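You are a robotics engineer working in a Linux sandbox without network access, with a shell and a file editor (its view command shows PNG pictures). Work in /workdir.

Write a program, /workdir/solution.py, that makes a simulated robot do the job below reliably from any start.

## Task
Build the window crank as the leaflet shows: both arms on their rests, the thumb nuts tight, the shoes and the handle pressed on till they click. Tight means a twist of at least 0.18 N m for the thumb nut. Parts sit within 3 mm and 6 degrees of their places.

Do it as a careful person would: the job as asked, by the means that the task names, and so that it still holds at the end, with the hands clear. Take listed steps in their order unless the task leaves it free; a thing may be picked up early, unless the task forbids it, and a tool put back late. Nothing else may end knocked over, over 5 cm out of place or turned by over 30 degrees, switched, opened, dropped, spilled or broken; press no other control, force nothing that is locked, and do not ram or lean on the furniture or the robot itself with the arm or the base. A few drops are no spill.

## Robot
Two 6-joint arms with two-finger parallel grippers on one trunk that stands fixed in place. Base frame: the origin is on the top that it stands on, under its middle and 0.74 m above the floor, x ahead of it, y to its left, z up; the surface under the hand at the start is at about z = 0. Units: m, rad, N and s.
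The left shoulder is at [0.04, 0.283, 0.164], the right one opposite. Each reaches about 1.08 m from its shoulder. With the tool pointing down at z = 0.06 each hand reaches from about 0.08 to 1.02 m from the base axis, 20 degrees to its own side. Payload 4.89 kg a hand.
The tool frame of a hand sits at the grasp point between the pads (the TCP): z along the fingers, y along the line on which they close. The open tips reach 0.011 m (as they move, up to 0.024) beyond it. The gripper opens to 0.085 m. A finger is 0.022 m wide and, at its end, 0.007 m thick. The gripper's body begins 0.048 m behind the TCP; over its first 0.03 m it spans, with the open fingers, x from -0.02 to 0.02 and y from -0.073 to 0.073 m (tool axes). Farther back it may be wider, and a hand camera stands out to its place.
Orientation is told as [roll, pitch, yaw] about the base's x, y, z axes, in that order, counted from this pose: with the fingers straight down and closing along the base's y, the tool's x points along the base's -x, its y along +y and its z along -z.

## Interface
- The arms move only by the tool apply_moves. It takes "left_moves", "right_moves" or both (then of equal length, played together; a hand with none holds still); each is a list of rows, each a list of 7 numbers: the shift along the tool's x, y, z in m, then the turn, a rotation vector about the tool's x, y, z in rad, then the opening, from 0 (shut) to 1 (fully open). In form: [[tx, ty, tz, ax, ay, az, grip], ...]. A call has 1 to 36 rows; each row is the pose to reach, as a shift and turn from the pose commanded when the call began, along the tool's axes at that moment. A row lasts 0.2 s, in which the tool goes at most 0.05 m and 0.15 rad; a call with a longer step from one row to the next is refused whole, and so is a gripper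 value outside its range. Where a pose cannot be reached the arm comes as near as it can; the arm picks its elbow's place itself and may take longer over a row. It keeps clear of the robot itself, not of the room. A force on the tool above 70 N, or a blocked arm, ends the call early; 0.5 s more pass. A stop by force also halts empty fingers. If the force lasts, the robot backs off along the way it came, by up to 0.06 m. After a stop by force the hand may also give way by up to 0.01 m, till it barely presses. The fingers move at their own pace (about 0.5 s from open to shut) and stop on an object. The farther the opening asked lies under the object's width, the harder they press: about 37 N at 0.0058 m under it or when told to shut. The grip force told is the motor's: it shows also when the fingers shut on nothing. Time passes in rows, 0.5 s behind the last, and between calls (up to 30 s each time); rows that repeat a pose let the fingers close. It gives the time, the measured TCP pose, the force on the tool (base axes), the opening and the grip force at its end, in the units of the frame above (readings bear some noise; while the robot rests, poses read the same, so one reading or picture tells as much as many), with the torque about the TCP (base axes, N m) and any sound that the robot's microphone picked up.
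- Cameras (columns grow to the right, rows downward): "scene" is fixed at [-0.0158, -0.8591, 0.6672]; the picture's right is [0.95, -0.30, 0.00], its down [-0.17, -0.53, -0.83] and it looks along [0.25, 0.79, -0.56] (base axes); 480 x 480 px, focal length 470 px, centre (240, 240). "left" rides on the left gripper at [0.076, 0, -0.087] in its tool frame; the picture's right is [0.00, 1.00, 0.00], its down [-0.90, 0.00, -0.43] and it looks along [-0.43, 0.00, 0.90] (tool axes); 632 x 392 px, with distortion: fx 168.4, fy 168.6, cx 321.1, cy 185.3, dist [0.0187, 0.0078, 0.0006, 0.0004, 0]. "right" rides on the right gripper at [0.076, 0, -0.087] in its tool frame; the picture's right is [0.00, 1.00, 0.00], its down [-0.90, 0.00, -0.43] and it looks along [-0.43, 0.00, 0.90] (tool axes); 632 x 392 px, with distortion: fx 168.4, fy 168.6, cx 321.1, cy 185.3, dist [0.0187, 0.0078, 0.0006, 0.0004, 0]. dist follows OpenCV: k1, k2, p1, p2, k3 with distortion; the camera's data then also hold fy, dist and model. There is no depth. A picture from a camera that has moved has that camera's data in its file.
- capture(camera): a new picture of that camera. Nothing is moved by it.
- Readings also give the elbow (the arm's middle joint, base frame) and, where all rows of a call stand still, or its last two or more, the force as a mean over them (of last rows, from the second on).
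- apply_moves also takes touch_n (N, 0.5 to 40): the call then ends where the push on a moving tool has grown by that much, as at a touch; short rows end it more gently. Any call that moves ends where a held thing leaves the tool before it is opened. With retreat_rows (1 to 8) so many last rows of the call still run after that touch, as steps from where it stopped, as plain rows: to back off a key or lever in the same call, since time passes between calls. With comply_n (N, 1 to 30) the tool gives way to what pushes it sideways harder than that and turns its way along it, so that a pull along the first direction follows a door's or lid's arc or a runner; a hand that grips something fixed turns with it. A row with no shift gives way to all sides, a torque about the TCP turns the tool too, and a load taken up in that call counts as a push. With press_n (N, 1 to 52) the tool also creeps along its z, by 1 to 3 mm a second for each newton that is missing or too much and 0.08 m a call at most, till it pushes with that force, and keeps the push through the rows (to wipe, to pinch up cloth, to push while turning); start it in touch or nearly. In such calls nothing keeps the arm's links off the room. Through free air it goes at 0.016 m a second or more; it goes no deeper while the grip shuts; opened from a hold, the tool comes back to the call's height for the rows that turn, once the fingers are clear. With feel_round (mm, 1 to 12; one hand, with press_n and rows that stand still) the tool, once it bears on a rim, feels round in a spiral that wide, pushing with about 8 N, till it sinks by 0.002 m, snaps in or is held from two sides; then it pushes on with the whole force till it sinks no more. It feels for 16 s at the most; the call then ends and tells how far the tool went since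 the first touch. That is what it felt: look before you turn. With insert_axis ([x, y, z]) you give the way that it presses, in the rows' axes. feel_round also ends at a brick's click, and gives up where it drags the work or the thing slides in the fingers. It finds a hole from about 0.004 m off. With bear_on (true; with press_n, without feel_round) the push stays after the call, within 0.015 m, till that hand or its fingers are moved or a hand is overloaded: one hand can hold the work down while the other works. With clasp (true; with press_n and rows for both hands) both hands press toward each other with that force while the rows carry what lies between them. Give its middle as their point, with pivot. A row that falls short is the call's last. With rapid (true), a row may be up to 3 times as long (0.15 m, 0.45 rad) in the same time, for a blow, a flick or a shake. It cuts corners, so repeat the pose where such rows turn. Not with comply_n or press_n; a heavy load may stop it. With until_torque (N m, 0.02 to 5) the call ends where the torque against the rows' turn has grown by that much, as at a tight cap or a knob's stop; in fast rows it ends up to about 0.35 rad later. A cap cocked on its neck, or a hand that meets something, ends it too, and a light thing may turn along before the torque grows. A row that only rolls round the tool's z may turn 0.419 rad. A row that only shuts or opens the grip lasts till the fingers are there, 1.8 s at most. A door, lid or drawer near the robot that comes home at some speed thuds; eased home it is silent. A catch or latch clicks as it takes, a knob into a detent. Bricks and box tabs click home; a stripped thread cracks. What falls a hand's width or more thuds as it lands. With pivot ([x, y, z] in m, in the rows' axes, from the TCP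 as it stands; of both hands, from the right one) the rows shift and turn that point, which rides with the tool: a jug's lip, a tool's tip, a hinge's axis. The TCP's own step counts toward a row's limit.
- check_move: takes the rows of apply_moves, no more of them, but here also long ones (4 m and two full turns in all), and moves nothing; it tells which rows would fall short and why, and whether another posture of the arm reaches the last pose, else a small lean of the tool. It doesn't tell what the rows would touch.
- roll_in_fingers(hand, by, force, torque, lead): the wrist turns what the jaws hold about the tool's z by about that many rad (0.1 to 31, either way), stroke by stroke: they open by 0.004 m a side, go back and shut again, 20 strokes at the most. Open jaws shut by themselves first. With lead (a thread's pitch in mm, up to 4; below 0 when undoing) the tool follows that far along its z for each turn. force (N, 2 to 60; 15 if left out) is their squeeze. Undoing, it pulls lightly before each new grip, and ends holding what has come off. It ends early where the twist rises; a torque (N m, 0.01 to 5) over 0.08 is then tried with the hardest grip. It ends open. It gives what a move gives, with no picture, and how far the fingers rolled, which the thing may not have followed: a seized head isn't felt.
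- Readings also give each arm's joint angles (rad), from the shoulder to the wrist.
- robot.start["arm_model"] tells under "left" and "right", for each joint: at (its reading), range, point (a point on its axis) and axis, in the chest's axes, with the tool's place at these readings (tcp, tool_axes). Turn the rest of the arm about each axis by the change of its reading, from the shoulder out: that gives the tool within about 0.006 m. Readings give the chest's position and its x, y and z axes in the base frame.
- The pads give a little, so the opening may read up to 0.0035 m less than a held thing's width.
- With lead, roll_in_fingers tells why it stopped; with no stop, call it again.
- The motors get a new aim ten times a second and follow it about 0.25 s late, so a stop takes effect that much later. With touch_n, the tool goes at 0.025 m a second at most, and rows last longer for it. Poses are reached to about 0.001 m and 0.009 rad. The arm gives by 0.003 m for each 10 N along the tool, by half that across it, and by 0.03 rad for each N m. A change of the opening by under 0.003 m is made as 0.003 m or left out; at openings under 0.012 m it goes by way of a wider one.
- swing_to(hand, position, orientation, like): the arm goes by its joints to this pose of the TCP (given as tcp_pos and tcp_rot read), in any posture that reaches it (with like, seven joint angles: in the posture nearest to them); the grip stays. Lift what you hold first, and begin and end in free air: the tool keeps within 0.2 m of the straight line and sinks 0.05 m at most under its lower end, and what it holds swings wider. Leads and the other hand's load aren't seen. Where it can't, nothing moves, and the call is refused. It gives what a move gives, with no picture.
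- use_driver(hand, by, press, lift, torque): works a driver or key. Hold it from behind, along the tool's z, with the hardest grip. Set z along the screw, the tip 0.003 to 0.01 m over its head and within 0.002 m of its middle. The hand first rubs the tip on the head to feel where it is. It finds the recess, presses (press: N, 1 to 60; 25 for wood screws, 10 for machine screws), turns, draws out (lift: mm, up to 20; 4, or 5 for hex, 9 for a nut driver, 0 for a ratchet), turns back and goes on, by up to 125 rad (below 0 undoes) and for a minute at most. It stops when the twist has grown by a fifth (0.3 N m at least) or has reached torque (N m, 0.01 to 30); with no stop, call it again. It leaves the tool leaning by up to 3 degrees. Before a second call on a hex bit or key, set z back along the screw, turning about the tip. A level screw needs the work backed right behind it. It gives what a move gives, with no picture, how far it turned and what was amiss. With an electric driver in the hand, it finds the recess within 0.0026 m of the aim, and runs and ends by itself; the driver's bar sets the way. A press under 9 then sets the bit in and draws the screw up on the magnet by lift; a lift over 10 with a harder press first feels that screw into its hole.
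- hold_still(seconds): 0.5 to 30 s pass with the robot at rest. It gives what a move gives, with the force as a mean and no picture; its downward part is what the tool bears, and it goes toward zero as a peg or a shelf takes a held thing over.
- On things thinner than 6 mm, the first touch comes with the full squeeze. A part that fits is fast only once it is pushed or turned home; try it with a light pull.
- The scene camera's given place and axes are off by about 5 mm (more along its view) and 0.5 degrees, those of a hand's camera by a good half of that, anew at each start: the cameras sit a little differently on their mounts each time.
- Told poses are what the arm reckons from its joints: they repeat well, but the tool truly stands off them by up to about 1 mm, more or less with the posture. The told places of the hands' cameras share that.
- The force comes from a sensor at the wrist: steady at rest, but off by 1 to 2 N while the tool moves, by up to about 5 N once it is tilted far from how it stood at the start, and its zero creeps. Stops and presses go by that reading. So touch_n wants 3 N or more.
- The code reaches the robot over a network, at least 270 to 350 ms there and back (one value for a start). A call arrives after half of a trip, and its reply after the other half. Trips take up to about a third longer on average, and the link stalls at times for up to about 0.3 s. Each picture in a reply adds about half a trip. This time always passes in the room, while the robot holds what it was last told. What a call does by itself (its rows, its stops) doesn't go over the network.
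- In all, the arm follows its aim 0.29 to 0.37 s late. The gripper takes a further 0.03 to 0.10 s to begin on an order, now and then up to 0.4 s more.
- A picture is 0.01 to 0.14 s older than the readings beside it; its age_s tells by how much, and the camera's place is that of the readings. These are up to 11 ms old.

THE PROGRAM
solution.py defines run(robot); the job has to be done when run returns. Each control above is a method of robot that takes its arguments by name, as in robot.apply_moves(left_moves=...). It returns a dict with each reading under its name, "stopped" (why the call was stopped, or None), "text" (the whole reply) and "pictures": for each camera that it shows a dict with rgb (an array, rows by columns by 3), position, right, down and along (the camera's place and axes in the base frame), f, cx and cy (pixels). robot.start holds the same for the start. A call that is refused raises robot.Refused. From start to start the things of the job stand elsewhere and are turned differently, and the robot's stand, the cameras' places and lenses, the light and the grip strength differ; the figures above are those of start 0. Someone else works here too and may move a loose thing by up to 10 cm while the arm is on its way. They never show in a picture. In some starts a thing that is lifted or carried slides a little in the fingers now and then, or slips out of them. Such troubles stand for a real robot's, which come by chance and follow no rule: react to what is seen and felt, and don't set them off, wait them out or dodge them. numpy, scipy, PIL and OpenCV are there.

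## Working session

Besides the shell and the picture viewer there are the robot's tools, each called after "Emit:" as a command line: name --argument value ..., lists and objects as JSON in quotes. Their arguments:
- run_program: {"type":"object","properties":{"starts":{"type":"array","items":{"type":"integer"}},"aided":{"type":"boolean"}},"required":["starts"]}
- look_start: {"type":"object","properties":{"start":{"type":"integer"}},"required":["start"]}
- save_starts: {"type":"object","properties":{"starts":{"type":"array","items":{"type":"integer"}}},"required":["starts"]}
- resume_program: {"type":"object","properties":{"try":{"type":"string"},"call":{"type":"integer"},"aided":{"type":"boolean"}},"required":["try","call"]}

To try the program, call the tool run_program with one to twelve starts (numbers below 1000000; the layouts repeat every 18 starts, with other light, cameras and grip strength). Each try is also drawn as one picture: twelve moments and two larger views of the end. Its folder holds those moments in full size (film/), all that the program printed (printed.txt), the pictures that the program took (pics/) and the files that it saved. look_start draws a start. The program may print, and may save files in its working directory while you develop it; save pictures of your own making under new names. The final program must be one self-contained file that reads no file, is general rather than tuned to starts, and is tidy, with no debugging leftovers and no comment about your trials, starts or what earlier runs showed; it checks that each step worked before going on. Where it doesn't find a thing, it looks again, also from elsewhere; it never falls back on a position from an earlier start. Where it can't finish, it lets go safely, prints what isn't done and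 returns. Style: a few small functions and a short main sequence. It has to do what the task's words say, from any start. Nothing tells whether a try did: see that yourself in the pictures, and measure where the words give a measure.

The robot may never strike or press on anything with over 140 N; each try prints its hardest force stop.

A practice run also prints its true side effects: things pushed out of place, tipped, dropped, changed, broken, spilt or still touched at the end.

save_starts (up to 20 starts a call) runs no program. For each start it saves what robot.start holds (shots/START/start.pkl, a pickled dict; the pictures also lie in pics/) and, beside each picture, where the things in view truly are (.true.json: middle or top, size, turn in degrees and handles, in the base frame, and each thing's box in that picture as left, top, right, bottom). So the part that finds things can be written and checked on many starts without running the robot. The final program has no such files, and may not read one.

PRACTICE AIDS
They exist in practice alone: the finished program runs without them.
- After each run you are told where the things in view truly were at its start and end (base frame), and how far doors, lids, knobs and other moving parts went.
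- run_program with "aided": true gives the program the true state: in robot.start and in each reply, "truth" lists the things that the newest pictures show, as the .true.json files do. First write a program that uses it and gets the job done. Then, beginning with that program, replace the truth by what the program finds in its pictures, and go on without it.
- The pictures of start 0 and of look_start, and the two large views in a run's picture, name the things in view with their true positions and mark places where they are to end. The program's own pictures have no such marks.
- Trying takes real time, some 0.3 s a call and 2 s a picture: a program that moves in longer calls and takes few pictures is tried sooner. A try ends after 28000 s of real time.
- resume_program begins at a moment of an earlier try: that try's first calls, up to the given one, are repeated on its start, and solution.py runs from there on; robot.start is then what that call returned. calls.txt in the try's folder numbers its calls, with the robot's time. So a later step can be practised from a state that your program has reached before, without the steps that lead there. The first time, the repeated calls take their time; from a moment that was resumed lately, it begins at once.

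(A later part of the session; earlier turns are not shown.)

```bash
cd /workdir && cat src/90_job.py; cat mk; cat dev/trace.py
```

```text
# ---------------------------------------------------------------- building

STUDS = (-31.5 * MM, 31.5 * MM)
PIN = shift(0.125, 0, 0.0113)  # a shoe's seat on its arm
# How a part may stand off its seat: the handle hangs at some angle, a nut stands higher, a shoe swings with its arm.
PLAYS = {"handle": [turn(a * DEG * Y) for a in range(-40, 41, 8)],
         "nut": [shift(0, 0, z * MM) for z in (-2, 0, 4, 8)],
         "shoe": [shift(0, y * MM, 2 * MM) for y in (0, -2, 2, -4, 4)]}


def arm_seat(x):
    """An arm's tip lies on its rest, with a little more room to the lip."""
    return shift(x, 0, 0.0777) @ turn((0.33 if x > 0 else 179.67) * DEG * Z)


def check_base(cell, view):
    """Follows the base if it has been nudged. Returns whether the view shows it at its place."""
    start = cell.base.pose @ view.hand.skew
    T, sureness = refit(cell, cell.base, view, (1.5, 1.5, 0.3, 0.03, 0.03, 0.3), start)
    if sureness > 0.2:
        cell.move_base(nudged(start, difference(T, start) * [1, 1, 0, 0, 0, 1]) @ inv(view.hand.skew))
    return sureness > 0.2


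def check_seat(cell, part, view, leeway):
    """Notes how a built-in part really sits."""
    base = cell.base.pose @ view.hand.skew
    part.seat = inv(base) @ refit(cell, part, view, leeway, base @ part.seat, axes=base[:3, :3])[0]
    cell.move_base(cell.base.pose)


def way_in(cell, kind):
    """The direction in which a part goes on."""
    return cell.base.pose[:3, 1] if kind == "handle" else -Z


def tool_for(cell, hand, seat, back=0.0):
    """The tool pose that holds the load so far short of its seat."""
    return shift(-back * way_in(cell, hand.load.kind)) @ cell.base.pose @ hand.skew @ seat @ inv(hand.hold)


def short_of(cell, hand, seat):
    """How far the load still is from its seat."""
    return (tool_for(cell, hand, seat) - hand.pose)[:3, 3] @ way_in(cell, hand.load.kind)


def bring(cell, kind, seats, hover, drop=0.0):
    """Fetches a part, holds it so far short of one of its seats, and looks at it and the base from there."""
    hand, _, goal = fetch(cell, kind, [(0, cell.base.pose @ shift(drop * Z) @ seat) for seat in seats])
    seat = shift(-drop * Z) @ inv(cell.base.pose) @ goal
    if kind != "handle":
        cell.placing = hand.load, seat
    cell.travel(hand, tool_for(cell, hand, seat, hover), [tool_for(cell, hand, seat, drop)])
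    view = cell.look(hand)
    if not check_base(cell, view):
        raise Trouble("the base is no longer where it was")
    check_hold(cell, hand, view)
    hand.heard = ""
    return hand, seat, view


def enter(cell, hand, seat, entry, depth=0.008, early=0.006):
    """Starts the load on its stud, pin or shaft, and feels for the hole if it meets something early.
    Returns how far the load is from its seat then."""
    hand.settle(tool_for(cell, hand, seat, entry + 0.005))
    touched = hand.glide(tool_for(cell, hand, seat, entry - depth), 1 * MM, touch_n=5)
    if touched and short_of(cell, hand, seat) > entry - early:
        hand.press(8, way_in(cell, hand.load.kind), feel_round=4)
    print(f"   entered {short_of(cell, hand, seat) / MM:.1f}")
    return short_of(cell, hand, seat)


def leave(cell, hand, seat):
    """Lets the load go on its seat, and makes sure that it is there."""
    part = hand.load
    hand.let_go()
    part.seat, part.clicked, cell.placing = seat, "snap" in hand.heard, (part, seat)
    cell.move_base(cell.base.pose)
    back_out(hand, 0.045)
    confirm(cell, part, hand)


def sits(cell, part, views):
    """Whether the views show a built-in part on its seat."""
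    base, views = cell.base.pose @ views[0].hand.skew, [view.among(cell.besides(part)) for view in views]
    seats = [base @ part.seat @ play for play in PLAYS.get(part.kind, [np.eye(4)])]
    leeway = (1.5, 1.5, 2, 1, 4 if part.kind == "handle" else 1, 1.5)
    T = max((fit(part.shape, seat, views, leeway, axes=base[:3, :3]) for seat in seats), key=lambda T: evidence(part.shape, T, views))
    seat = min(seats, key=lambda seat: steps_needed([seat, T], 0.01))
    off, found = difference(T, seat), support(part.shape, T, views)
    print(f"   sits {part.kind} {off[:3] @ base[:3, :3] / MM} {off[3:] @ base[:3, :3] / DEG} {found.sum() / max(len(found), 10):.2f}")
    upright = part.kind == "handle" or np.linalg.norm(off[3:]) < 4 * DEG
    if not (upright and found.sum() > 0.34 * max(len(found), 10) and np.linalg.norm(off[:3] / [3, 3, 4]) < (1 + part.clicked) * MM):
        return False
    part.seat = inv(base) @ seat
    return True


def confirm(cell, part, hand=None):
    """Raises Trouble unless the part is seen on its seat, from where the hand is or else from other sides."""
    views = []
    for _ in range(3):
        hands = [view.hand for view in views[:1]]
        views.append(cell.look(hand) if hand and not views else cell.look_at(part.middle, 0.15, hands, views))
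        if check_base(cell, views[-1]) and sits(cell, part, views[-2:]):
            return cell.move_base(cell.base.pose)
    part.seat, part.fallen = None, True
    raise Trouble(f"the {part.kind} is not on its seat")


def came_home(cell):
    """Whether the part that left the fingers above its seat has ended on it after all."""
    part, seat = cell.placing
    cell.things = cell.besides(part)
    if len(cell.all(part.kind)) == STOCK[part.kind]:
        return False
    cell.things.append(part)
    if np.linalg.norm((carry(cell.base.pose @ seat, middle_of(part.kind)) - part.middle)[:2]) < 0.04:
        part.pose, part.seat = cell.base.pose @ seat, seat
        try:
            confirm(cell, part)
        except Trouble:
            part.seat = None
    return part.seat is not None


def hand_over(cell, point, gap, spins=SPINS):
    """Brings the nearest hand, with its fingers down and this far apart, above the point. Returns it and its pose there."""
    poses = [(hand, upright(point, rotvec(cell.base.pose)[2] + spin * DEG)) for hand in cell.hands for spin in spins]
    for hand, T in sorted(poses, key=lambda pair: np.linalg.norm(difference(pair[1], pair[0].pose) * [9, 9, 9, 1, 1, 1])):
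        if cell.reaches(hand, [T], MM, gaps=[gap]):
            hand.set_gap(gap)
            cell.travel(hand, shift(0.02 * Z) @ T, [T])
            return hand, shift((cell.base.pose @ hand.skew - cell.base.pose)[:3, 3]) @ T
    raise NoWay(f"no hand can reach {np.round(point, 3)}")


def spun(seat):
    return [seat @ turn(spin * DEG * Z) for spin in SPINS]


def set_in(cell, kind, seats, entry, drop=0.0):
    hand, seat, _ = bring(cell, kind, seats, max(entry + 0.012, 0.05), drop)
    enter(cell, hand, seat, entry)
    hand.glide(shift((drop - 0.003 - short_of(cell, hand, seat)) * Z) @ hand.aim, 2 * MM, touch_n=8)
    print(f"   short {short_of(cell, hand, seat) / MM:.1f}")
    if short_of(cell, hand, seat) > drop + 0.0035:
        check_hold(cell, hand, cell.look(hand))
    if short_of(cell, hand, seat) > drop + 0.0035:
        raise Trouble(f"the {kind} does not go down to its seat")
    leave(cell, hand, seat)


def screw_nut(cell, x):
    hand, seat, _ = bring(cell, "nut", spun(shift(x, 0, 0.1115)), 0.021)
    if not 0.003 < enter(cell, hand, seat, 0.0126, 0.011, 0.002) < 0.0115:
        raise Trouble("the nut does not sit on its stud's end")
    hand.screw()
    leave(cell, hand, seat)


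def tighten(cell, x):
    """Takes the nut anew and makes sure that it is tight now that both are on."""
    hand, T = hand_over(cell, built(cell, "nut", x).middle + (tip_reach(0.0256) - 0.005) * Z, 0.038)
    hand.settle(shift(0.012 * Z) @ T)
    tight = not hand.glide(T, 3 * MM, touch_n=5) and hand.screw()
    hand.set_gap(0.038)
    back_out(hand)
    if not tight:
        raise Trouble("the nut does not come tight")


def push_home(hand, way, what):
    """Pushes harder and harder until there is a click."""
    start = hand.aim
    for depth in np.arange(1, 15, 1.5):
        if "snap" in hand.heard or -hand.force @ way > 35:
            break
        hand.follow([shift(depth * MM * way) @ start] * 3)
        print(f"   {(hand.pose - start)[:3, 3] @ way / MM:.1f}:{-hand.force @ way:.0f}:{hand.opening / MM:.1f}", end="")
    print()
    hand.glide(hand.pose)
    if "snap" not in hand.heard:
        raise Trouble(f"the {what} did not click")


def slide_on(cell, hand, seat, entry):
    if enter(cell, hand, seat, entry, entry - 0.002) > entry / 2:
        raise Trouble(f"the {hand.load.kind} does not go on")


def built(cell, kind, x):
    """The part of the kind that is built in on this side of the base."""
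    return next(part for part in cell.all(kind) if part.seat is not None and part.seat[0, 3] * x > 0)


def pin_of(cell, x, view):
    """The seat of the shoe on this side, as the view shows its arm."""
    arm = built(cell, "arm", x)
    check_seat(cell, arm, view, (0.4, 0.4, 0.3, 0.05, 0.05, 1.5))
    return arm.seat @ PIN


def set_shoe(cell, x):
    hand, seat, view = bring(cell, "shoe", spun(built(cell, "arm", x).seat @ PIN), 0.025)
    pin = pin_of(cell, x, view)
    seat[:3, 3] = pin[:3, 3]
    slide_on(cell, hand, seat, 0.011)
    leave(cell, hand, pin)


def straighten(cell, x, least):
    """Sees to it that an arm's pin lies between least and 1.5 mm across the base, by shutting the fingers on its shoe."""
    shoe, place = built(cell, "shoe", x), arm_seat(x) @ PIN
    aim = None
    for _ in range(4):
        view = cell.look_at(shoe.middle, 0.15)
        if check_base(cell, view):
            shoe.seat = pin_of(cell, x, view) @ shift(0, 0, 2 * MM)
            cell.move_base(cell.base.pose)
            print(f"   pin {shoe.seat[:3, 3] / MM}")
            if least < shoe.seat[1, 3] < 1.5 * MM:
                return
            aim = place if aim is None else shift(0, np.clip((place - shoe.seat)[1, 3], -1.5 * MM, 1.5 * MM), 0) @ aim
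            hand, T = hand_over(cell, carry(cell.base.pose @ aim, tip_reach(0.018) * Z), 0.04, (0, 180, -20, 20, 160, 200))
            hand.settle(shift(0.012 * Z) @ T)
            if not hand.glide(T, 3 * MM, touch_n=5):
                hand.set_gap(0.013)
            hand.set_gap(0.04)
            back_out(hand)
    raise Trouble("the arm does not lie straight on its rest")


def press_shoe(cell, x):
    """Presses the shoe down with the shut fingers' tips, well clear of the rest's lip."""
    shoe = built(cell, "shoe", x)
    if not shoe.clicked:
        straighten(cell, x, 0.0)
        hand, T = hand_over(cell, shoe.middle + (0.008 + tip_reach(0)) * Z, 0.0)
        hand.heard = ""
        hand.glide(shift(0.003 * Z) @ T)
        hand.glide(shift(-0.006 * Z) @ T, 2 * MM, touch_n=5)
        push_home(hand, -Z, "shoe")
        shoe.clicked = True
        back_out(hand)
    straighten(cell, x, -1.5 * MM)


def fit_handle(cell):
    worm, hanging = cell.all("worm")[0], frame([0, -0.052, 0.08], X, -Z)
    hand, seat, view = bring(cell, "handle", [hanging @ turn(roll * DEG * Y) for roll in (-90, 90, -75, 75, -60, 60)], 0.024)
    check_seat(cell, worm, view, (0.7, 1, 0.3, 0.3, 0.1, 1))
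    axis = worm.seat @ shift(0, 0, -0.08)
    slide_on(cell, hand, axis @ seat, 0.014)
    push_home(hand, way_in(cell, "handle"), "handle")
    leave(cell, hand, hanging)


def set_worm(cell):
    set_in(cell, "worm", [shift(0, 0, 0.08)], 0.016)


def set_bushing(cell, x):
    set_in(cell, "bushing", spun(shift(x, 0, 0.0715)), 0.0472, drop=0.018)


def set_arm(cell, x):
    set_in(cell, "arm", [arm_seat(x)], 0.035)


def set_cover(cell):
    set_in(cell, "cover", [shift(0, 0, 0.082) @ turn(a * Z) for a in (0, np.pi)], 0.0307)


def at_both_ends(*steps):
    return [(name, functools.partial(step, x=x)) for x in STUDS for name, step in steps]


STEPS = [("looking over the bench", get_to_know),
         ("worm", set_worm),
         *at_both_ends(("bushing", set_bushing)),
         *at_both_ends(("arm", set_arm)),
         ("cover", set_cover),
         *at_both_ends(("thumb nut on", screw_nut)),
         *at_both_ends(("thumb nut tight", tighten)),
         *at_both_ends(("shoe on", set_shoe), ("shoe clicked", press_shoe)),
         ("handle", fit_handle)]


def free_hands(cell):
    """Backs both hands away from the work, and lays down what they still hold."""
    for hand in cell.hands:
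        if hand.load:
            put_back(cell, hand)
        elif hand.pose[2, 3] < 0.15:
            hand.let_go()
            back_out(hand, 0.04)


def attempt(cell, step, tries=10):
    """Tries a step until it works, with the arms nearer to the robot itself each time."""
    cell.barred, cell.placing = [], None
    for tried in range(tries):
        cell.berth = BERTHS[:tried + 1][-1]
        try:
            if tried:
                free_hands(cell)
            if tried and step is not get_to_know:
                find_base_again(cell)
            if not (cell.placing and came_home(cell)):
                step(cell)
            return
        except Trouble as trouble:
            print(f"Trouble: {trouble}")
    raise Trouble(f"it failed {tries} times")


def run(robot):
    cell = Cell(robot)
    for done, (_, step) in enumerate(STEPS):
        try:
            attempt(cell, step)
        except Trouble:
            print("Not done:", ", ".join(name for name, _ in STEPS[done:]))
            break
    with contextlib.suppress(Trouble):
        free_hands(cell)
        for hand in cell.hands:
            cell.park(hand)
#!/bin/bash
# mk [resume-checkpoint] [stop] [experiment-file]
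cd /workdir; cat src/*.py dev/trace.py > solution.py; echo "RESUME=${1:+'$1'}${1:-None}" | sed "s/'\(.*\)'.*/'\1'/" >> solution.py; echo "STOP=${2:-99}" >> solution.py; [ -n "$3" ] && cat $3 >> solution.py; python3 -m py_compile solution.py; tail -n 2 solution.py | cut -c1-100

# ================= dev tracing (not part of the final program)
import pickle,time,traceback,os,glob
np.set_printoptions(suppress=True,linewidth=170,precision=1)
INJECT=None;ARMED=[False,0];RND=np.random.default_rng(int(time.time()));CALLS=[0];TRUTH=[None];LOG=[];VERB=int(os.environ.get('VERB',1))
OUT=open('trace.txt','w');_print=print
def print(*a,**k):
    _print(*a,**k,file=OUT,flush=True)
    if a and str(a[0]).startswith(('Trouble','cpu','Not','Done')): _print(*a,**k)
class Rec:
    def __init__(s,r): s.r=r;s.start=r.start;s.Refused=r.Refused
    def __getattr__(s,n):
        def f(**k):
            mv=[a for a in k if a.endswith('_moves')]
            if INJECT and n=='apply_moves' and ARMED[0] and len(k)==1 and len(k[mv[0]])>5:
                ARMED[0]=False;rows=k[mv[0]];j=int(RND.integers(0,min(len(rows)-1,INJECT[1])))
                rows=rows[:j]+[r[:6]+[min(1,ARMED[1]/FULL+.15)] for r in rows[j:j+4]]
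                s.r.apply_moves(**{mv[0]:rows});d=s.r.apply_moves(**{mv[0]:[[0]*7]*3});CALLS[0]+=2;print(f"  #{CALLS[0]} INJECTED drop at row {j}")
                return dict(d,stopped='the held thing left the tool')
            d=getattr(s.r,n)(**k);CALLS[0]+=1
            if n=='capture': TRUTH[0]=d.get('truth')
            side=k.get('hand') or k.get('camera') or ('left' if 'left_moves' in k else 'right')
            opts={a:b for a,b in k.items() if not a.endswith('_moves') and a not in('insert_axis','hand','by','force','torque','lead')}
            if n=='check_move':
                pass
            elif n!='capture' and (d['stopped'] or n[:4]=='roll' or (opts and list(opts)!=['touch_n']) or d.get('heard') or 'short' in d['text'] or 'near as' in d['text'] ):
                extra=[l.split('; the commanded')[0].replace('the force on the tool changed by as much as was asked','touch') for l in d['text'].split('\n') if not l.startswith(('left_','right_','clock','chest','truth','stops so far')) and 'joints allow' not in l]
                print(f"  #{CALLS[0]} check",d['text'][:400]) if n=='check_move' else print(f"  #{CALLS[0]} {n[:5]} {side[0]} {opts} p{np.array(d[side+'_tcp_pos'])*1e3} f{np.array(d[side+'_force'])} o{d[side+'_opening']*1e3:.1f}",' | '.join(extra)[:420])
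            return d
        return f
def pose_text(T): return f"{T[:3,3]*1e3} tilt{angle_between(T[:3,2],Z)/DEG:.0f}"
def wrap(name,after):
    f=globals()[name]
    def g(*a,**k):
        t=time.process_time();r=f(*a,**k);after(r,time.process_time()-t,*a,**k);return r
    globals()[name]=g
def off(kind,T,R=np.eye(3)):
    tr=TRUTH[0]
    if not tr: return ''
    while isinstance(tr,dict): tr=tr.get('things') or list(tr.values())[0]
    sk=SHAPES[kind].skin;m=carry(T,(sk.min(0)+sk.max(0))/2);c=[t for t in tr if kind in t['name'] and 'board' not in t['name']]
    if not c: return ''
    t=min(c,key=lambda t:np.linalg.norm(t['centre']-m));return f" ERR{(m-t['centre'])@R*1e3} t{t.get('tilt')}/{angle_between(T[:3,2],Z)/DEG:.0f}"
_ch=check_hold
def check_hold(cell,hand,view):
    tip=hand.pose@shift(0,0,.02);T0=hand.load.pose;t=time.process_time();_ch(cell,hand,view);T=hand.load.pose;d=difference(inv(tip)@T@inv(T0)@tip,np.eye(4));sh=hand.load.shape
    print(f"  #{CALLS[0]} HOLD {hand.load.kind} x{hand.hold[0,3]*1e3:.0f} d{d[:3]*1e3} r{d[3:]/DEG} ev{evidence(sh,T0,[view]):.0f}>{evidence(sh,T,[view]):.0f}{off(hand.load.kind,T,tip[:3,:3])} {time.process_time()-t:.0f}s");LOG[-1]['fits'].append((hand.load.kind,T));LOG[-1]['still']=T0
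def _refit(r,t,cell,thing,view,leeway,start=None,**k):
    d=difference(r[0],thing.pose if start is None else start)
    if 'axes' in k: d=np.r_[d[:3]@k['axes'],d[3:]@k['axes']]
    print(f"  #{CALLS[0]} refit {thing.kind}{' held' if 'axes' in k else ''} d{d[:3]*1e3} r{d[3:]/DEG} s{r[1]:.2f}{off(thing.kind,r[0],k.get('axes',np.eye(3)))}");LOG[-1]['fits'].append((thing.kind,r[0]))
wrap('refit',_refit)
def _inspect(r,t,cell,part):
    print(f" #{CALLS[0]} inspect {part.kind} {r} {pose_text(part.pose)} {t:.0f}s{off(part.kind,part.pose)}")
    for e in LOG[-2:]: e['fits'].append((part.kind,part.pose))
wrap('inspect',_inspect)
def _hunt(r,t,cell,part):
    print(f" #{CALLS[0]} HUNT {part.kind} {r} b{carry(inv(cell.base.pose),part.middle)*1e3} {t:.0f}s{off(part.kind,part.pose)}")
    LOG[-1]['fits'].append((part.kind,part.pose))
wrap('hunt',_hunt)
def _sp(r,t,kind,views,known,centre,radius,og,dice): LOG[-1].setdefault('stray',[]).append(dict(kind=kind,n=len(views),known=[(k.kind,[n for n,s in SHAPES.items() if s is k.shape][0],k.pose) for k in known],centre=centre,radius=radius,r=r))
wrap('stray_pose',_sp)
wrap('shove',lambda r,t,cell,part:print(f"  #{CALLS[0]} shoved {t:.0f}s to b{carry(inv(cell.base.pose),part.middle)*1e3}"))
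wrap('plan',lambda r,t,cell,part,g,goals:print(f"  plan {part.kind} {t:.0f}s",r and f"{r.hand.side} cost{r.grip.cost:.1f} lean{angle_between((part.pose@r.grip.tool)[:3,2],-Z)/DEG:.0f}/{angle_between((r.goal@r.grip.tool)[:3,2],-Z)/DEG:.0f} goal{pose_text(r.goal)}"))
wrap('pick',lambda r,t,cell,part,hand,grip:print(f"  #{CALLS[0]} picked o{hand.opening*1e3:.1f}"))
def _arm(r,t,cell,part,hand,grip):
    ARMED[:]=bool(INJECT) and RND.random()<INJECT[0]*.4**DROPS.get(STEP[0],0),hand.opening
    if ARMED[0]: DROPS[STEP[0]]=DROPS.get(STEP[0],0)+1
DROPS={};STEP=[0];wrap('pick',_arm)
wrap('calibrate',lambda r,t,cell,hand:print(f" cal {hand.side} skew{difference(hand.skew,np.eye(4))[:3]*1e3} base{cell.base.pose[:3,3]*1e3} yaw{rotvec(cell.base.pose)[2]/DEG:.1f}"))
wrap('notice',lambda r,t,cell,*a,**k:print(f" #{CALLS[0]} notice {t:.0f}s",*[f"{p.kind[:3]}{(p.middle[:2]*1e3).round().astype(int)}" for p in cell.things if p.kind in STOCK and p.seat is None]))
_obj=Hand.objection
def objection(hand,poses):
    T=_obj(hand,poses)
    if T is not None:
        k=[i for i,P in enumerate(poses) if P is T][0];q=hand.arm.solve(T);o=''
        if q is not None:
            other=CELL[0].other(hand);_,root,fore,front=hand.arm.chain(q);f=np.pad(carry(T,finger_points(hand.opening)),((0,0),(0,1)));ob=np.concatenate(other.arm.chain(other.angles)[1:])
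            o=f"own {ball_gap(root,front)*1e3:.0f}/{ball_gap(root,f)*1e3:.0f} other {ball_gap(ob,np.r_[front,fore,root[9:]])*1e3:.0f}/{ball_gap(ob,f)*1e3:.0f} mast {ball_gap(MAST,np.r_[front,fore])*1e3:.0f} pan{other.angles[0]:.2f}"
        print(f"  #{CALLS[0]} objection {hand.side[0]} {k+1}/{len(poses)} {T[:3,3]*1e3} berth{CELL[0].berth*1e3:.0f}",o)
    return T
Hand.objection=objection;CELL=[None]
_look=Cell.look
def look(self,hand):
    v=_look(self,hand);pic=dict(v.picture);pic['rgb']=None
    LOG.append(dict(call=CALLS[0],pic=pic,side=hand.side,opening=hand.opening,mount=hand.mount,hue=hand.table_hue,balls=v.balls.astype(np.float32),pose=hand.pose,things=[(t.kind,t.pose) for t in self.things],fits=[],truth=TRUTH[0]))
    return v
Cell.look=look
def checkpoint(cell,k):
    pickle.dump(dict(k=k,calls=CALLS[0],things=[(t.kind,[n for n,s in SHAPES.items() if s is t.shape][0],t.pose,t.seat) for t in cell.things],gaps=cell.clutter_gaps.astype(np.float16),
        hands=[dict(mount=h.mount,table_hue=h.table_hue,skew=h.skew,gap=h.gap,aim=h.aim,arm=vars(h.arm)) for h in cell.hands]),open(f'ck{k}.pkl','wb'))
    print(f"== step {k} at call {CALLS[0]}")
def restore(robot,path):
    c=pickle.load(open(path,'rb'));CALLS[0]=c['calls']
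    if 'arm_model' not in robot.start:
        s=pickle.load(open('/workdir/shots/0/start.pkl','rb'));robot.start=dict(robot.start,arm_model=s['arm_model'])
    cell=Cell(robot);cell.things=[]
    for kind,sh,pose,seat in c['things']:
        t=Thing(kind,pose);t.shape=SHAPES[sh];t.seat=seat;cell.things.append(t)
    cell.base=cell.all('base')[0];cell.wall=cell.all('leaflet')[0].pose[0,3]+.16;cell.clutter_top,cell.clutter_gaps=.145,c['gaps'].astype(float)
    for h,d in zip(cell.hands,c['hands']): vars(h.arm).update(d.pop('arm'));vars(h).update(d)
    for h in cell.hands:
        if distance(h.aim,h.pose)>.004: h.aim,h.gap=h.pose,h.opening
    return cell,c['k']
def judge(cell):
    tr=[]
    for h in cell.hands: cell.park(h)
    for f in (-Z+.6*cell.base.pose[:3,1],):
        cell.look_at(cell.base.middle+.04*Z,.24,facing=f);t=TRUTH[0]
        while isinstance(t,dict): t=t.get('things') or list(t.values())[0]
        tr+=t or []
    b=[t for t in tr if 'base' in t['name']]
    if not b: return
    B=shift(*b[0]['centre'][:2],0)@turn(b[0]['yaw']*DEG*Z);want=dict(worm=(0,-15,80),arm=(88.5,0,85),cover=(0,0,92),nut=(31.5,0,109),shoe=(156.7,0,89),handle=(0,-75,53));out=[]
    for t in tr:
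        for k,w in want.items():
            if k in t['name'] and 'board' not in t['name']:
                p=carry(inv(B),t['centre'])*1e3;p[0]=abs(p[0]);e=np.linalg.norm(p-w);out.append(f"{k[:3]}{e:.0f}"+(f"/t{t['tilt']}" if k not in('worm','handle') and t['tilt']>2 else ''))
    _print('judge',*out)
def run(robot):
    robot=Rec(robot)
    try:
        if RESUME: cell,k0=restore(robot,RESUME)
        else: cell=Cell(robot);k0=0
        CELL[0]=cell
        for k,(name,step) in enumerate(STEPS):
            STEP[0]=k
            if k>=k0 and k<STOP:
                if k: checkpoint(cell,k)
                print(name);attempt(cell,step)
        checkpoint(cell,min(STOP,len(STEPS)))
        if 'experiment' in globals(): experiment(cell)
        elif TRUTH[0]: judge(cell)
    except Exception as e: print(traceback.format_exc()[-1500:]);_print('FAILED',STEP[0],repr(e),traceback.format_exc()[-500:]*(not isinstance(e,Trouble)))
    finally:
        for e in LOG: e['hue']=[h.table_hue for h in cell.hands if h.side==e['side']][0]
        pickle.dump(LOG,open('log.pkl','wb'));print('cpu',round(time.process_time()),'calls',CALLS[0]);OUT.close()
```

```bash
cd /workdir && cat src/50_arm.py src/60_hand.py src/70_cell.py
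```

```text
# ---------------------------------------------------------------- the arms' reach

DOWN = np.diag([-1.0, 1.0, -1.0, 1.0])
JOINTS = [0, 1, 3, 4, 5, 6]
PARKS = [np.array([pan, -0.3, 1.0, 0.7, np.pi / 2, 0.0]) for pan in (-0.7, 0.0, 0.55)]
EASE = np.array([0.3, 0.0, 1.9, 1.9, np.pi / 2, 0.0])
HAND_BALLS = np.array([[0, 0, -0.085, 0.04], [0, 0.038, -0.07, 0.03], [0, -0.038, -0.07, 0.03],
                       [0.082, 0, -0.099, 0.032], [0.05, 0, -0.12, 0.025]])


def upright(position, yaw=0.0):
    """A tool pose with the fingers straight down."""
    return shift(position) @ turn(yaw * Z) @ DOWN


def balls_along(a, b, radius, count):
    return np.c_[np.linspace(a, b, count), np.full(count, radius)]


def ball_gap(a, b):
    return (np.linalg.norm(a[:, None, :3] - b[None, :, :3], axis=2) - a[:, None, 3] - b[None, :, 3]).min()


class Arm:
    """The links of one arm. The left one is reckoned as the mirror image of a right one."""

    def __init__(self, start, side):
        model = start["arm_model"][side]
        self.mirror = np.diag([1.0, -1.0 if side == "left" else 1.0, 1.0, 1.0])
        points = carry(self.mirror, np.array(model["point"])[JOINTS] + start["chest position"])
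        tcp = carry(self.mirror, np.add(model["tcp"], start["chest position"]))
        across = heading(model["at"][0] + np.pi / 2)
        flat = points - np.outer(points @ across, across)
        link = unit(carry(self.mirror, model["axis"][5]))
        self.root = points[0]
        self.offsets = (points - self.root) @ across
        self.upper, self.fore = np.linalg.norm(flat[2:4] - flat[1:3], axis=1)
        self.wrist = abs((points[5] - points[4]) @ link)
        self.tool = np.linalg.norm(np.cross(tcp - points[4], link))
        self.limits = np.array(model["range"])[JOINTS] + [0.04, -0.04]

    def solve(self, T):
        """The joint angles for a tool pose, elbow up; None if it is out of reach."""
        T = self.mirror @ T @ self.mirror
        z = T[:3, 2]
        centre = T[:3, 3] - self.tool * z - self.root
        radius = np.hypot(*centre[:2])
        if radius < self.offsets[4] + 0.02:
            return None
        pan = np.arctan2(centre[1], centre[0]) - np.arcsin(self.offsets[4] / radius)
        forward, across = heading(pan), heading(pan + np.pi / 2)
        if abs(z @ across) > 0.93:
            return None
        link = unit(np.cross(z, across))
        out, up = (centre - self.wrist * link) @ np.c_[forward, Z]
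        bend = (out ** 2 + up ** 2 - self.upper ** 2 - self.fore ** 2) / (2 * self.upper * self.fore)
        if abs(bend) > 0.97:
            return None
        bend = np.arccos(bend)
        lift = np.arctan2(out, up) - np.arctan2(self.fore * np.sin(bend), self.upper + self.fore * np.cos(bend))
        nod = lift + bend + np.arctan2(link[2], link @ forward)
        roll = np.arctan2(T[:3, 1] @ link, -T[:3, 0] @ link)
        angles = np.array([pan, lift, bend, nod, np.arccos(z @ across), roll])
        return angles if ((self.limits[:, 0] < angles) & (angles < self.limits[:, 1])).all() else None

    def chain(self, angles):
        """The tool pose at these angles, and balls that fill the arm's root, its forearm and its hand."""
        pan, lift, bend, nod, swing, roll = angles
        forward, across = heading(pan), heading(pan + np.pi / 2)
        upper, fore, link = (np.sin(a) * forward + np.cos(a) * Z
                             for a in (lift, lift + bend, lift + bend - nod + np.pi / 2))
        z = np.cos(swing) * across + np.sin(swing) * np.cross(across, link)
        elbow = self.root + self.upper * upper
        wrist = elbow + self.fore * fore + self.offsets[3] * across
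        knuckle = wrist + (self.offsets[4] - self.offsets[3]) * across
        centre = knuckle + self.wrist * link
        T = frame(centre + self.tool * z, z, -link) @ turn(roll * Z)
        side = self.offsets[1] * across
        root = np.r_[[[*self.root[:2], 0.05, 0.071]],
                     balls_along(self.root - 0.08 * Z, self.root + 0.02 * Z, 0.066, 4),
                     balls_along(self.root, self.root + 1.1 * side, 0.062, 4),
                     balls_along(self.root + side, elbow + side, 0.055, 10)]
        forearm = np.r_[balls_along(elbow + 1.1 * side, elbow, 0.062, 4), balls_along(elbow, wrist, 0.045, 10)]
        hand = np.r_[balls_along(wrist - 0.02 * across, knuckle, 0.042, 4),
                     balls_along(knuckle - 0.02 * link, centre, 0.042, 4),
                     balls_along(centre - 0.02 * z, centre + 0.14 * z, 0.04, 5),
                     np.c_[carry(T, HAND_BALLS[:, :3]), HAND_BALLS[:, 3]]]
        return (self.mirror @ T @ self.mirror, *(balls @ self.mirror for balls in (root, forearm, hand)))


# ---------------------------------------------------------------- the hands

FULL = 0.085
TIGHT = 0.27  # N m, half as much again as the nuts need


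class Trouble(Exception):
    """A step went wrong or cannot be done as things stand."""


class NoWay(Trouble):
    """The planned pose cannot be reached; nothing is amiss with the work."""


def tip_reach(opening):
    """How far the finger tips stand beyond the TCP: they swing forward as they shut."""
    return np.sqrt(0.0575 ** 2 - (opening / 2 - 0.0057) ** 2) - 0.033


@functools.lru_cache(64)
def finger_points(opening):
    """Points on the skin of both fingers, in the tool frame."""
    pad = [(x, y, z) for x in (-11, -5.5, 0, 5.5, 11) for y in (0, 7) for z in (0, 6, 12, 20, 28, 37)]
    back = [(x, y, z) for x in (-8, 0, 8) for y, z in ((11, 9), (15, 17), (20, 26), (26, 36), (32, 46), (34, 58))]
    points = np.array(pad + back) * MM * [1, 1, -1] + [0, opening / 2, tip_reach(opening)]
    return np.r_[points, points * [1, -1, 1]]


def gripper_shape(opening):
    s, tip, inner = Shape(), tip_reach(opening) / MM, opening / 2 / MM
    for k in (-1, 1):
        s.box((-11, 11), (k * (inner + 1.5), k * (inner + 7)), (tip - 38, tip - 1.5))
        s.box((-8, 8), (k * (inner + 5), k * (inner + 13)), (tip - 45, tip - 7))
        s.box((-20, 20), (k * (0.72 * inner + 2), k * (inner + 34)), (-90, tip - 42))
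    return s.box((-20, 20), (-75, 75), (-140, -50)).box((-38, 38), (-75, 75), (-140, -70))


def steps_needed(poses, step):
    gaps = np.array([difference(b, a) for a, b in zip(poses, poses[1:])])
    return max(np.linalg.norm(gaps[:, :3], axis=1).max() / step, np.linalg.norm(gaps[:, 3:], axis=1).max() / 0.14)


def straight(start, goal, step=0.04):
    count = max(1, int(np.ceil(steps_needed([start, goal], step))))
    return [nudged(start, difference(goal, start) * k / count) for k in range(1, count + 1)]


class Hand:
    def __init__(self, robot, side):
        self.robot, self.side = robot, side
        self.arm = Arm(robot.start, side)
        self.mount, self.table_hue = MOUNT, None
        self.skew = np.eye(4)  # where this hand sees the base, in the frame of the base
        self.load, self.hold = None, None  # the part in the fingers, and its pose in the tool frame
        self.source = None  # the pose in which that part lay
        self.gap, self.heard = FULL, ""
        self.read(robot.start)
        self.aim = self.pose

    def read(self, reply):
        self.reply = reply
        self.heard += str(reply.get("heard", ""))
        self.pose = shift(reply[self.side + "_tcp_pos"])
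        self.pose[:3, :3] = Rotation.from_euler("xyz", reply[self.side + "_tcp_rot"]).as_matrix() @ DOWN[:3, :3]
        self.angles = np.array(reply[self.side + "_joint angles"])[JOINTS]
        self.opening = reply[self.side + "_opening"]
        self.force = np.array(reply[self.side + "_force"])
        if self.load:
            self.load.pose = self.pose @ self.hold

    def call(self, control, **arguments):
        try:
            return getattr(self.robot, control)(**arguments)
        except self.robot.Refused as refusal:
            raise Trouble(f"{control} was refused: {refusal}") from None

    def carry_as(self, T):
        """Notes the load's present pose."""
        self.load.pose, self.hold = T, inv(self.pose) @ T

    def check_load(self):
        """Raises Trouble if the fingers have lost their load, and notes where the part may have landed."""
        if self.load and self.opening < 0.6 * self.load.width:
            part, self.load = self.load, None
            part.fallen = True
            part.pose = shift(*part.middle[:2], 0.012) @ shift(-middle_of(part.kind))
            raise Trouble(f"the {part.kind} slipped out of the fingers")

    def rows(self, poses):
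        """The poses as rows from the present aim, with turns that go on smoothly past half a round."""
        rows, last = [], np.zeros(3)
        for T in inv(self.aim) @ np.array(poses):
            ways = rotvec(T) - np.outer((0, 1, -1), unit(rotvec(T) + 1e-12) * 2 * np.pi)
            last = min(ways, key=lambda way: np.linalg.norm(way - last))
            rows.append([*map(float, T[:3, 3]), *map(float, last), self.gap / FULL])
        return {self.side + "_moves": rows}

    def objection(self, poses):
        """The first of the poses that the robot's own guard would keep the arm from, if there is one."""
        poses = [poses[k] for k in np.linspace(len(poses) - 1, 0, min(len(poses), 36)).round().astype(int)[::-1]]
        short = re.search(r"fall short: row (\d+)", self.call("check_move", **self.rows(poses))["text"])
        return poses[int(short[1]) - 1] if short else None

    def follow(self, poses, **options):
        """Runs the poses as rows. Returns why the arm stopped, if it did."""
        while poses:
            poses = [T for a, b in zip([self.aim, *poses], poses) for T in straight(a, b, 0.048)]
            run, poses = poses[:36], poses[36:]
            self.read(self.call("apply_moves", **self.rows(run), **options))
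            aim = run[-1]
            error = difference(self.pose, aim)
            if self.reply["stopped"] or "press_n" in options or np.linalg.norm(error[:3]) > 3 * MM:
                self.aim = self.pose
            else:
                self.aim = nudged(aim, error * np.repeat([1.0 if distance(aim, self.aim) > 0.04 else 0.4, 0.3], 3))
            self.check_load()
            if self.reply["stopped"] or distance(self.pose, aim) > 0.02 and not options:
                return self.reply["stopped"] or "it fell short"
        return None

    def glide(self, goal, step=0.04, **options):
        return self.follow(straight(self.aim, goal, step), **options)

    def settle(self, goal):
        """Goes to the pose, and tries again while the joints' friction leaves the tool off it."""
        for _ in range(5):
            self.glide(goal)
            if distance(self.pose, goal) < 0.3 * MM and np.linalg.norm(difference(self.pose, goal)[3:]) < 0.25 * DEG:
                break

    def press(self, force, way=None, rows=2, **options):
        """Pushes along the tool, or in the given direction."""
        if way is not None:
            options["insert_axis"] = [float(c) for c in way @ self.aim[:3, :3]]
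        self.follow([self.aim] * rows, press_n=force, **options)

    def screw(self):
        """Rolls the nut between the fingers down its thread. Returns whether it came tight."""
        for _ in range(5):
            self.read(self.call("roll_in_fingers", hand=self.side, by=31, force=20, torque=TIGHT, lead=1.5))
            self.aim = self.pose
            if "stopped:" in self.reply["text"]:
                break
        return "torque asked for" in self.reply["text"]

    def set_gap(self, gap):
        self.gap = float(np.clip(gap, 0, FULL))
        self.follow([self.aim])

    def let_go(self, play=8 * MM):
        self.load = None
        self.set_gap(self.opening + play)

    def strain(self, T):
        """How unlike the arm's ease a tool pose is."""
        angles = self.arm.solve(T)
        if angles is None:
            return np.inf
        return (angle_between(T[:3, 2], -Z) / (35 * DEG)) ** 2 + 0.12 * np.abs(angles - EASE).sum()


# ---------------------------------------------------------------- the workplace and ways through it

BERTHS = np.arange(38, 12, -4) * MM  # distances of an arm from the robot itself; its guard has nothing against the first
PLAY = 9 * MM  # how much wider than a part the fingers open
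SKIES = (0.08, 0.15, 0.19)  # heights of travel; a part is carried at the lowest that is clear
CEILING = 0.96  # a lamp hangs over the bench
MAST = np.r_[balls_along([0, 0, 0.03], [0, 0, 0.08], 0.06, 2), balls_along([0.04, 0, 0.09], [-0.08, 0, 0.09], 0.035, 4),
             balls_along([-0.01, 0, 0.1], [-0.2, 0, 1.0], 0.04, 16)]


def ground_index(points):
    cells = np.round((points[..., :2] - GROUND[0, 0, :2]) / PITCH).astype(int)
    return tuple(np.clip(cells, 0, np.array(GROUND.shape[:2]) - 1).T)


def way_out(T):
    """The tool lifted off a pose, with half of its lean, and then drawn back."""
    return [shift(0.03 * unit(Z - T[:3, 2])) @ T @ shift(0, 0, -back) for back in (0, 0.05)]


class Cell:
    """The robot's hands and what is known of the bench. Whatever else stands on it counts as clutter."""

    def __init__(self, robot):
        self.hands = [Hand(robot, side) for side in ("left", "right")]
        self.things = [Thing("foot", shift(carry(hand.arm.mirror, hand.arm.root) * [1, 1, 0])) for hand in self.hands]
        self.base = None
        self.wall = 0.63  # how far ahead the bench ends
        self.clutter_top, self.clutter_gaps = 0.0, np.ones(GROUND.shape[:2])
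        self.placing = None  # the part that is being built in, and its seat
        self.berth, self.play = BERTHS[0], PLAY
        self.barred = []  # what has proved impossible: a hand, its pose and the other arm's angles
        self.dice = np.random.default_rng(0)

    def other(self, hand):
        return self.hands[hand is self.hands[0]]

    def all(self, kind):
        return [thing for thing in self.things if thing.kind == kind]

    def besides(self, *things):
        return [thing for thing in self.things if thing not in things]

    def room(self, balls, but=()):
        """How far the balls keep from the table, the wall, the lamp, the clutter and the known things."""
        centres, radii = balls[:, :3], balls[:, 3]
        clutter = np.hypot(self.clutter_gaps[ground_index(centres)], np.maximum(centres[:, 2] - self.clutter_top, 0))
        least = (np.min([clutter, centres[:, 2], CEILING - centres[:, 2], self.wall - centres[:, 0]], axis=0) - radii).min()
        for thing in self.besides(*but, *(hand.load for hand in self.hands)):
            near = np.linalg.norm(centres - thing.pose[:3, 3], axis=1) - radii < thing.shape.size + least
            if least > 0 and near.any():
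                least = min(least, (thing.shape.clearance(thing.pose, centres[near]) - radii[near]).min())
        return least

    def clear(self, hand, angles, others, margin, gaps=None, but=()):
        """Whether the arm at these angles is clear of the room, of itself and of the other arm in one of its postures.
        The fingers are taken with the given gaps, or else as they are now and with their load."""
        if angles is None:
            return False
        T, root, forearm, front = hand.arm.chain(angles)
        points = [finger_points(gap) for gap in gaps or [hand.opening]]
        if hand.load and not gaps:
            points.append(carry(hand.hold, hand.load.shape.skin))
        fingers = np.pad(carry(T, np.concatenate(points)), ((0, 0), (0, 1)))
        if self.room(fingers, but) < margin or self.room(np.r_[forearm, front], but) < 6 * MM:
            return False
        fingers = fingers[::5]
        tool, moving = np.r_[front[-10:], fingers], np.r_[root[9:], forearm, front, fingers]
        if min(ball_gap(root, np.r_[front, tool]), ball_gap(MAST, moving) + 0.022) < self.berth or ball_gap(forearm, tool) < 0.02:
            return False
        barred = [q for who, pose, q in self.barred if who is hand and steps_needed([pose, T], 0.02) < 1]
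        return any(ball_gap(moving, np.concatenate(self.other(hand).arm.chain(q)[1:])) > self.berth
                   and all(np.abs(q - bar).max() > 0.1 for bar in barred) for q in others)

    def reaches(self, hand, poses, margin, **how):
        """Whether the hand can take these poses, and rise from the last, once the other arm has made room."""
        return all(self.clear(hand, hand.arm.solve(T), PARKS, margin, **how) for T in [*poses, *way_out(poses[-1])])

    def bar(self, hand, T):
        """Keeps the hand from this pose for the rest of the step."""
        self.barred += [(hand, T, park) for park in PARKS]

    def rise(self, hand, T, sky, others):
        """Rows from T straight up to the travelling height, as far as they are clear, with a pause at the top."""
        lift = max(sky - T[2, 3], min(0.035, SKIES[-1] - T[2, 3]))
        rows = straight(T, shift(lift * Z) @ T, 0.02) if lift > 0.005 else []
        rows = list(itertools.takewhile(lambda T: self.clear(hand, hand.arm.solve(T), others, 0.1 * MM), rows))
        return rows + rows[-1:]

    def sweep(self, hand, stations, sky, others):
        """Rows that go by the joints through the stations, high except near both ends. None if they are not clear."""
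        ends = [hand.arm.chain(q)[0][:3, 3] for q in (stations[0], stations[-1])]
        rows = []
        for a, b in zip(stations, stations[1:]):
            count = int(10 * steps_needed([hand.arm.chain(q)[0] for q in np.linspace(a, b, 11)], 0.042)) + 1
            for q in np.linspace(a, b, count + 1)[1:]:
                rows.append(hand.arm.chain(q)[0])
                x, y, z = rows[-1][:3, 3]
                floor = min([sky] + [end[2] + 0.4 * np.hypot(x - end[0], y - end[1]) for end in ends]) - 0.015
                margin = np.interp(min(np.linalg.norm(rows[-1][:3, 3] - end) for end in ends), (0.01, 0.05), (4, 15))
                if z < floor or not self.clear(hand, q, others, margin * MM):
                    return None
            rows.append(rows[-1])
        return rows

    def route(self, hand, goal, others, then):
        """Rows to the goal: up, across and down, with detours where needed. None if no clear way is found, or if the
        robot would be in its own way at the poses to follow."""
        here, there = hand.arm.solve(hand.aim), hand.arm.solve(goal)
        if not self.clear(hand, there, others, MM) or not all(self.clear(hand, hand.arm.solve(T), others, -np.inf) for T in then):
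            return None
        for sky in SKIES[int(not hand.load and distance(hand.aim, goal) > 0.12):]:
            up, down = self.rise(hand, hand.aim, sky, others), self.rise(hand, goal, sky, others)
            start = hand.arm.solve(up[-1]) if up else hand.angles if here is None else here
            end = hand.arm.solve(down[-1]) if down else there
            for attempt in range(160 if sky == SKIES[-1] else 1):
                detour = [self.waypoint(hand, start + share * (end - start), attempt % 2)
                          for share in np.sort(self.dice.random(min(2, -(-attempt // 50))))]
                rows = all(q is not None for q in detour) and self.sweep(hand, [start, *detour, end], sky, others)
                if rows:
                    return up + rows + down[-3::-1] + [goal]
        return None

    def waypoint(self, hand, angles, by_joints):
        """Joint angles some way off the given ones, by chance."""
        if by_joints:
            return hand.arm.solve(hand.arm.chain(angles + self.dice.normal(0, 0.3, 6))[0])
        return hand.arm.solve(shift(self.dice.normal([0.02, 0, 0.06], [0.07, 0.09, 0.06])) @ hand.arm.chain(angles)[0])

    def drive(self, hand, rows):
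        stopped = hand.follow(rows)
        if stopped:
            self.bar(hand, rows[-1])
            raise Trouble(f"the {hand.side} hand was stopped on its way: {stopped}")

    def go(self, hand, goal, then=()):
        """Goes to the goal by a clear way that the robot's own guard allows, too. Returns whether there was one."""
        for _ in range(4):
            rows = self.route(hand, goal, [self.other(hand).angles], then)
            if not rows:
                break
            objection = hand.objection([*rows, *then])
            if objection is None:
                self.drive(hand, rows)
                return True
            self.barred.append((hand, objection, self.other(hand).angles))
        return False

    def park(self, hand, parks=PARKS):
        return any(self.go(hand, hand.arm.chain(park)[0]) for park in parks)

    def travel(self, hand, goal, then=()):
        """Takes the hand to the goal, after the other arm has made room for it and for the poses to follow."""
        for last in (False, True):
            if self.go(hand, goal, then) or any(self.route(hand, goal, [park], then) and self.park(self.other(hand), [park])
                                                and self.go(hand, goal, then) for park in PARKS):
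                return
            if last or not self.park(hand):
                self.bar(hand, goal)
                raise NoWay(f"there is no clear way for the {hand.side} hand")

    def robot_balls(self, hand):
        """Balls that fill what the hand's camera may see of the robot, apart from its own gripper."""
        balls = [*hand.arm.chain(hand.angles)[1:3], *self.other(hand).arm.chain(self.other(hand).angles)[1:], MAST]
        return np.concatenate(balls) + [0, 0, 0, 0.012]

    def look(self, hand):
        return View(hand.call("capture", camera=hand.side)["pictures"][hand.side], hand, self.robot_balls(hand))

    def viewpoints(self, point, reach, hands, unlike, facing):
        """Hands and tool poses that show the point from about this far, best first: from another side than the
        given views, or in the given direction."""
        options = []
        for hand, yaw, lean, further in itertools.product(hands, np.arange(0, 360, 20), (0, -20, 20, -40), (0, 0.04, 0.1, 0.18)):
            T = turn(yaw * DEG * Z) @ turn(lean * DEG * Y) @ DOWN
            sight = T[:3, :3] @ unit([-np.interp(reach, (0.15, 0.2), (0.4, 0.15)), 0, 1])
            T = shift(point - (reach + further) * sight) @ T @ shift(-MOUNT[:3, 3])
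            angles = hand.arm.solve(T)
            if angles is not None:
                cost = 12 * sum(max(0, 0.65 - angle_between(sight, point - view.eye)) for view in unlike)
                cost += 6 * angle_between(sight, facing) if facing is not None else abs(lean) / 25
                options.append((cost + 25 * further + 0.15 * np.abs(angles - hand.angles).sum(), hand, T))
        for _, hand, T in sorted(options, key=lambda option: option[0]):
            if self.reaches(hand, [T], 12 * MM, gaps=[FULL]) and self.in_sight(point, carry(T, MOUNT[:3, 3])):
                yield hand, T

    def in_sight(self, point, eye):
        tall = self.all("base") + self.all("leaflet") + self.all("foot")
        return not any(thing.shape.hides(thing.pose, point[None] + unit(eye - point) * 0.015, eye).any() for thing in tall)

    def look_at(self, point, reach, hands=None, unlike=(), facing=None):
        hands = [hand for hand in hands or self.hands if not hand.load]
        for hand, T in itertools.islice(self.viewpoints(point, reach, hands, unlike, facing), 0, 15, 3):
            with contextlib.suppress(NoWay):
                self.travel(hand, T)
                if hand.gap < FULL:
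                    hand.set_gap(FULL)
                return self.look(hand)
        raise NoWay(f"no hand can look at {np.round(point, 3)}")

    def move_base(self, T):
        self.base.pose = T
        for thing in self.things:
            if thing.seat is not None:
                thing.pose = T @ thing.seat
```

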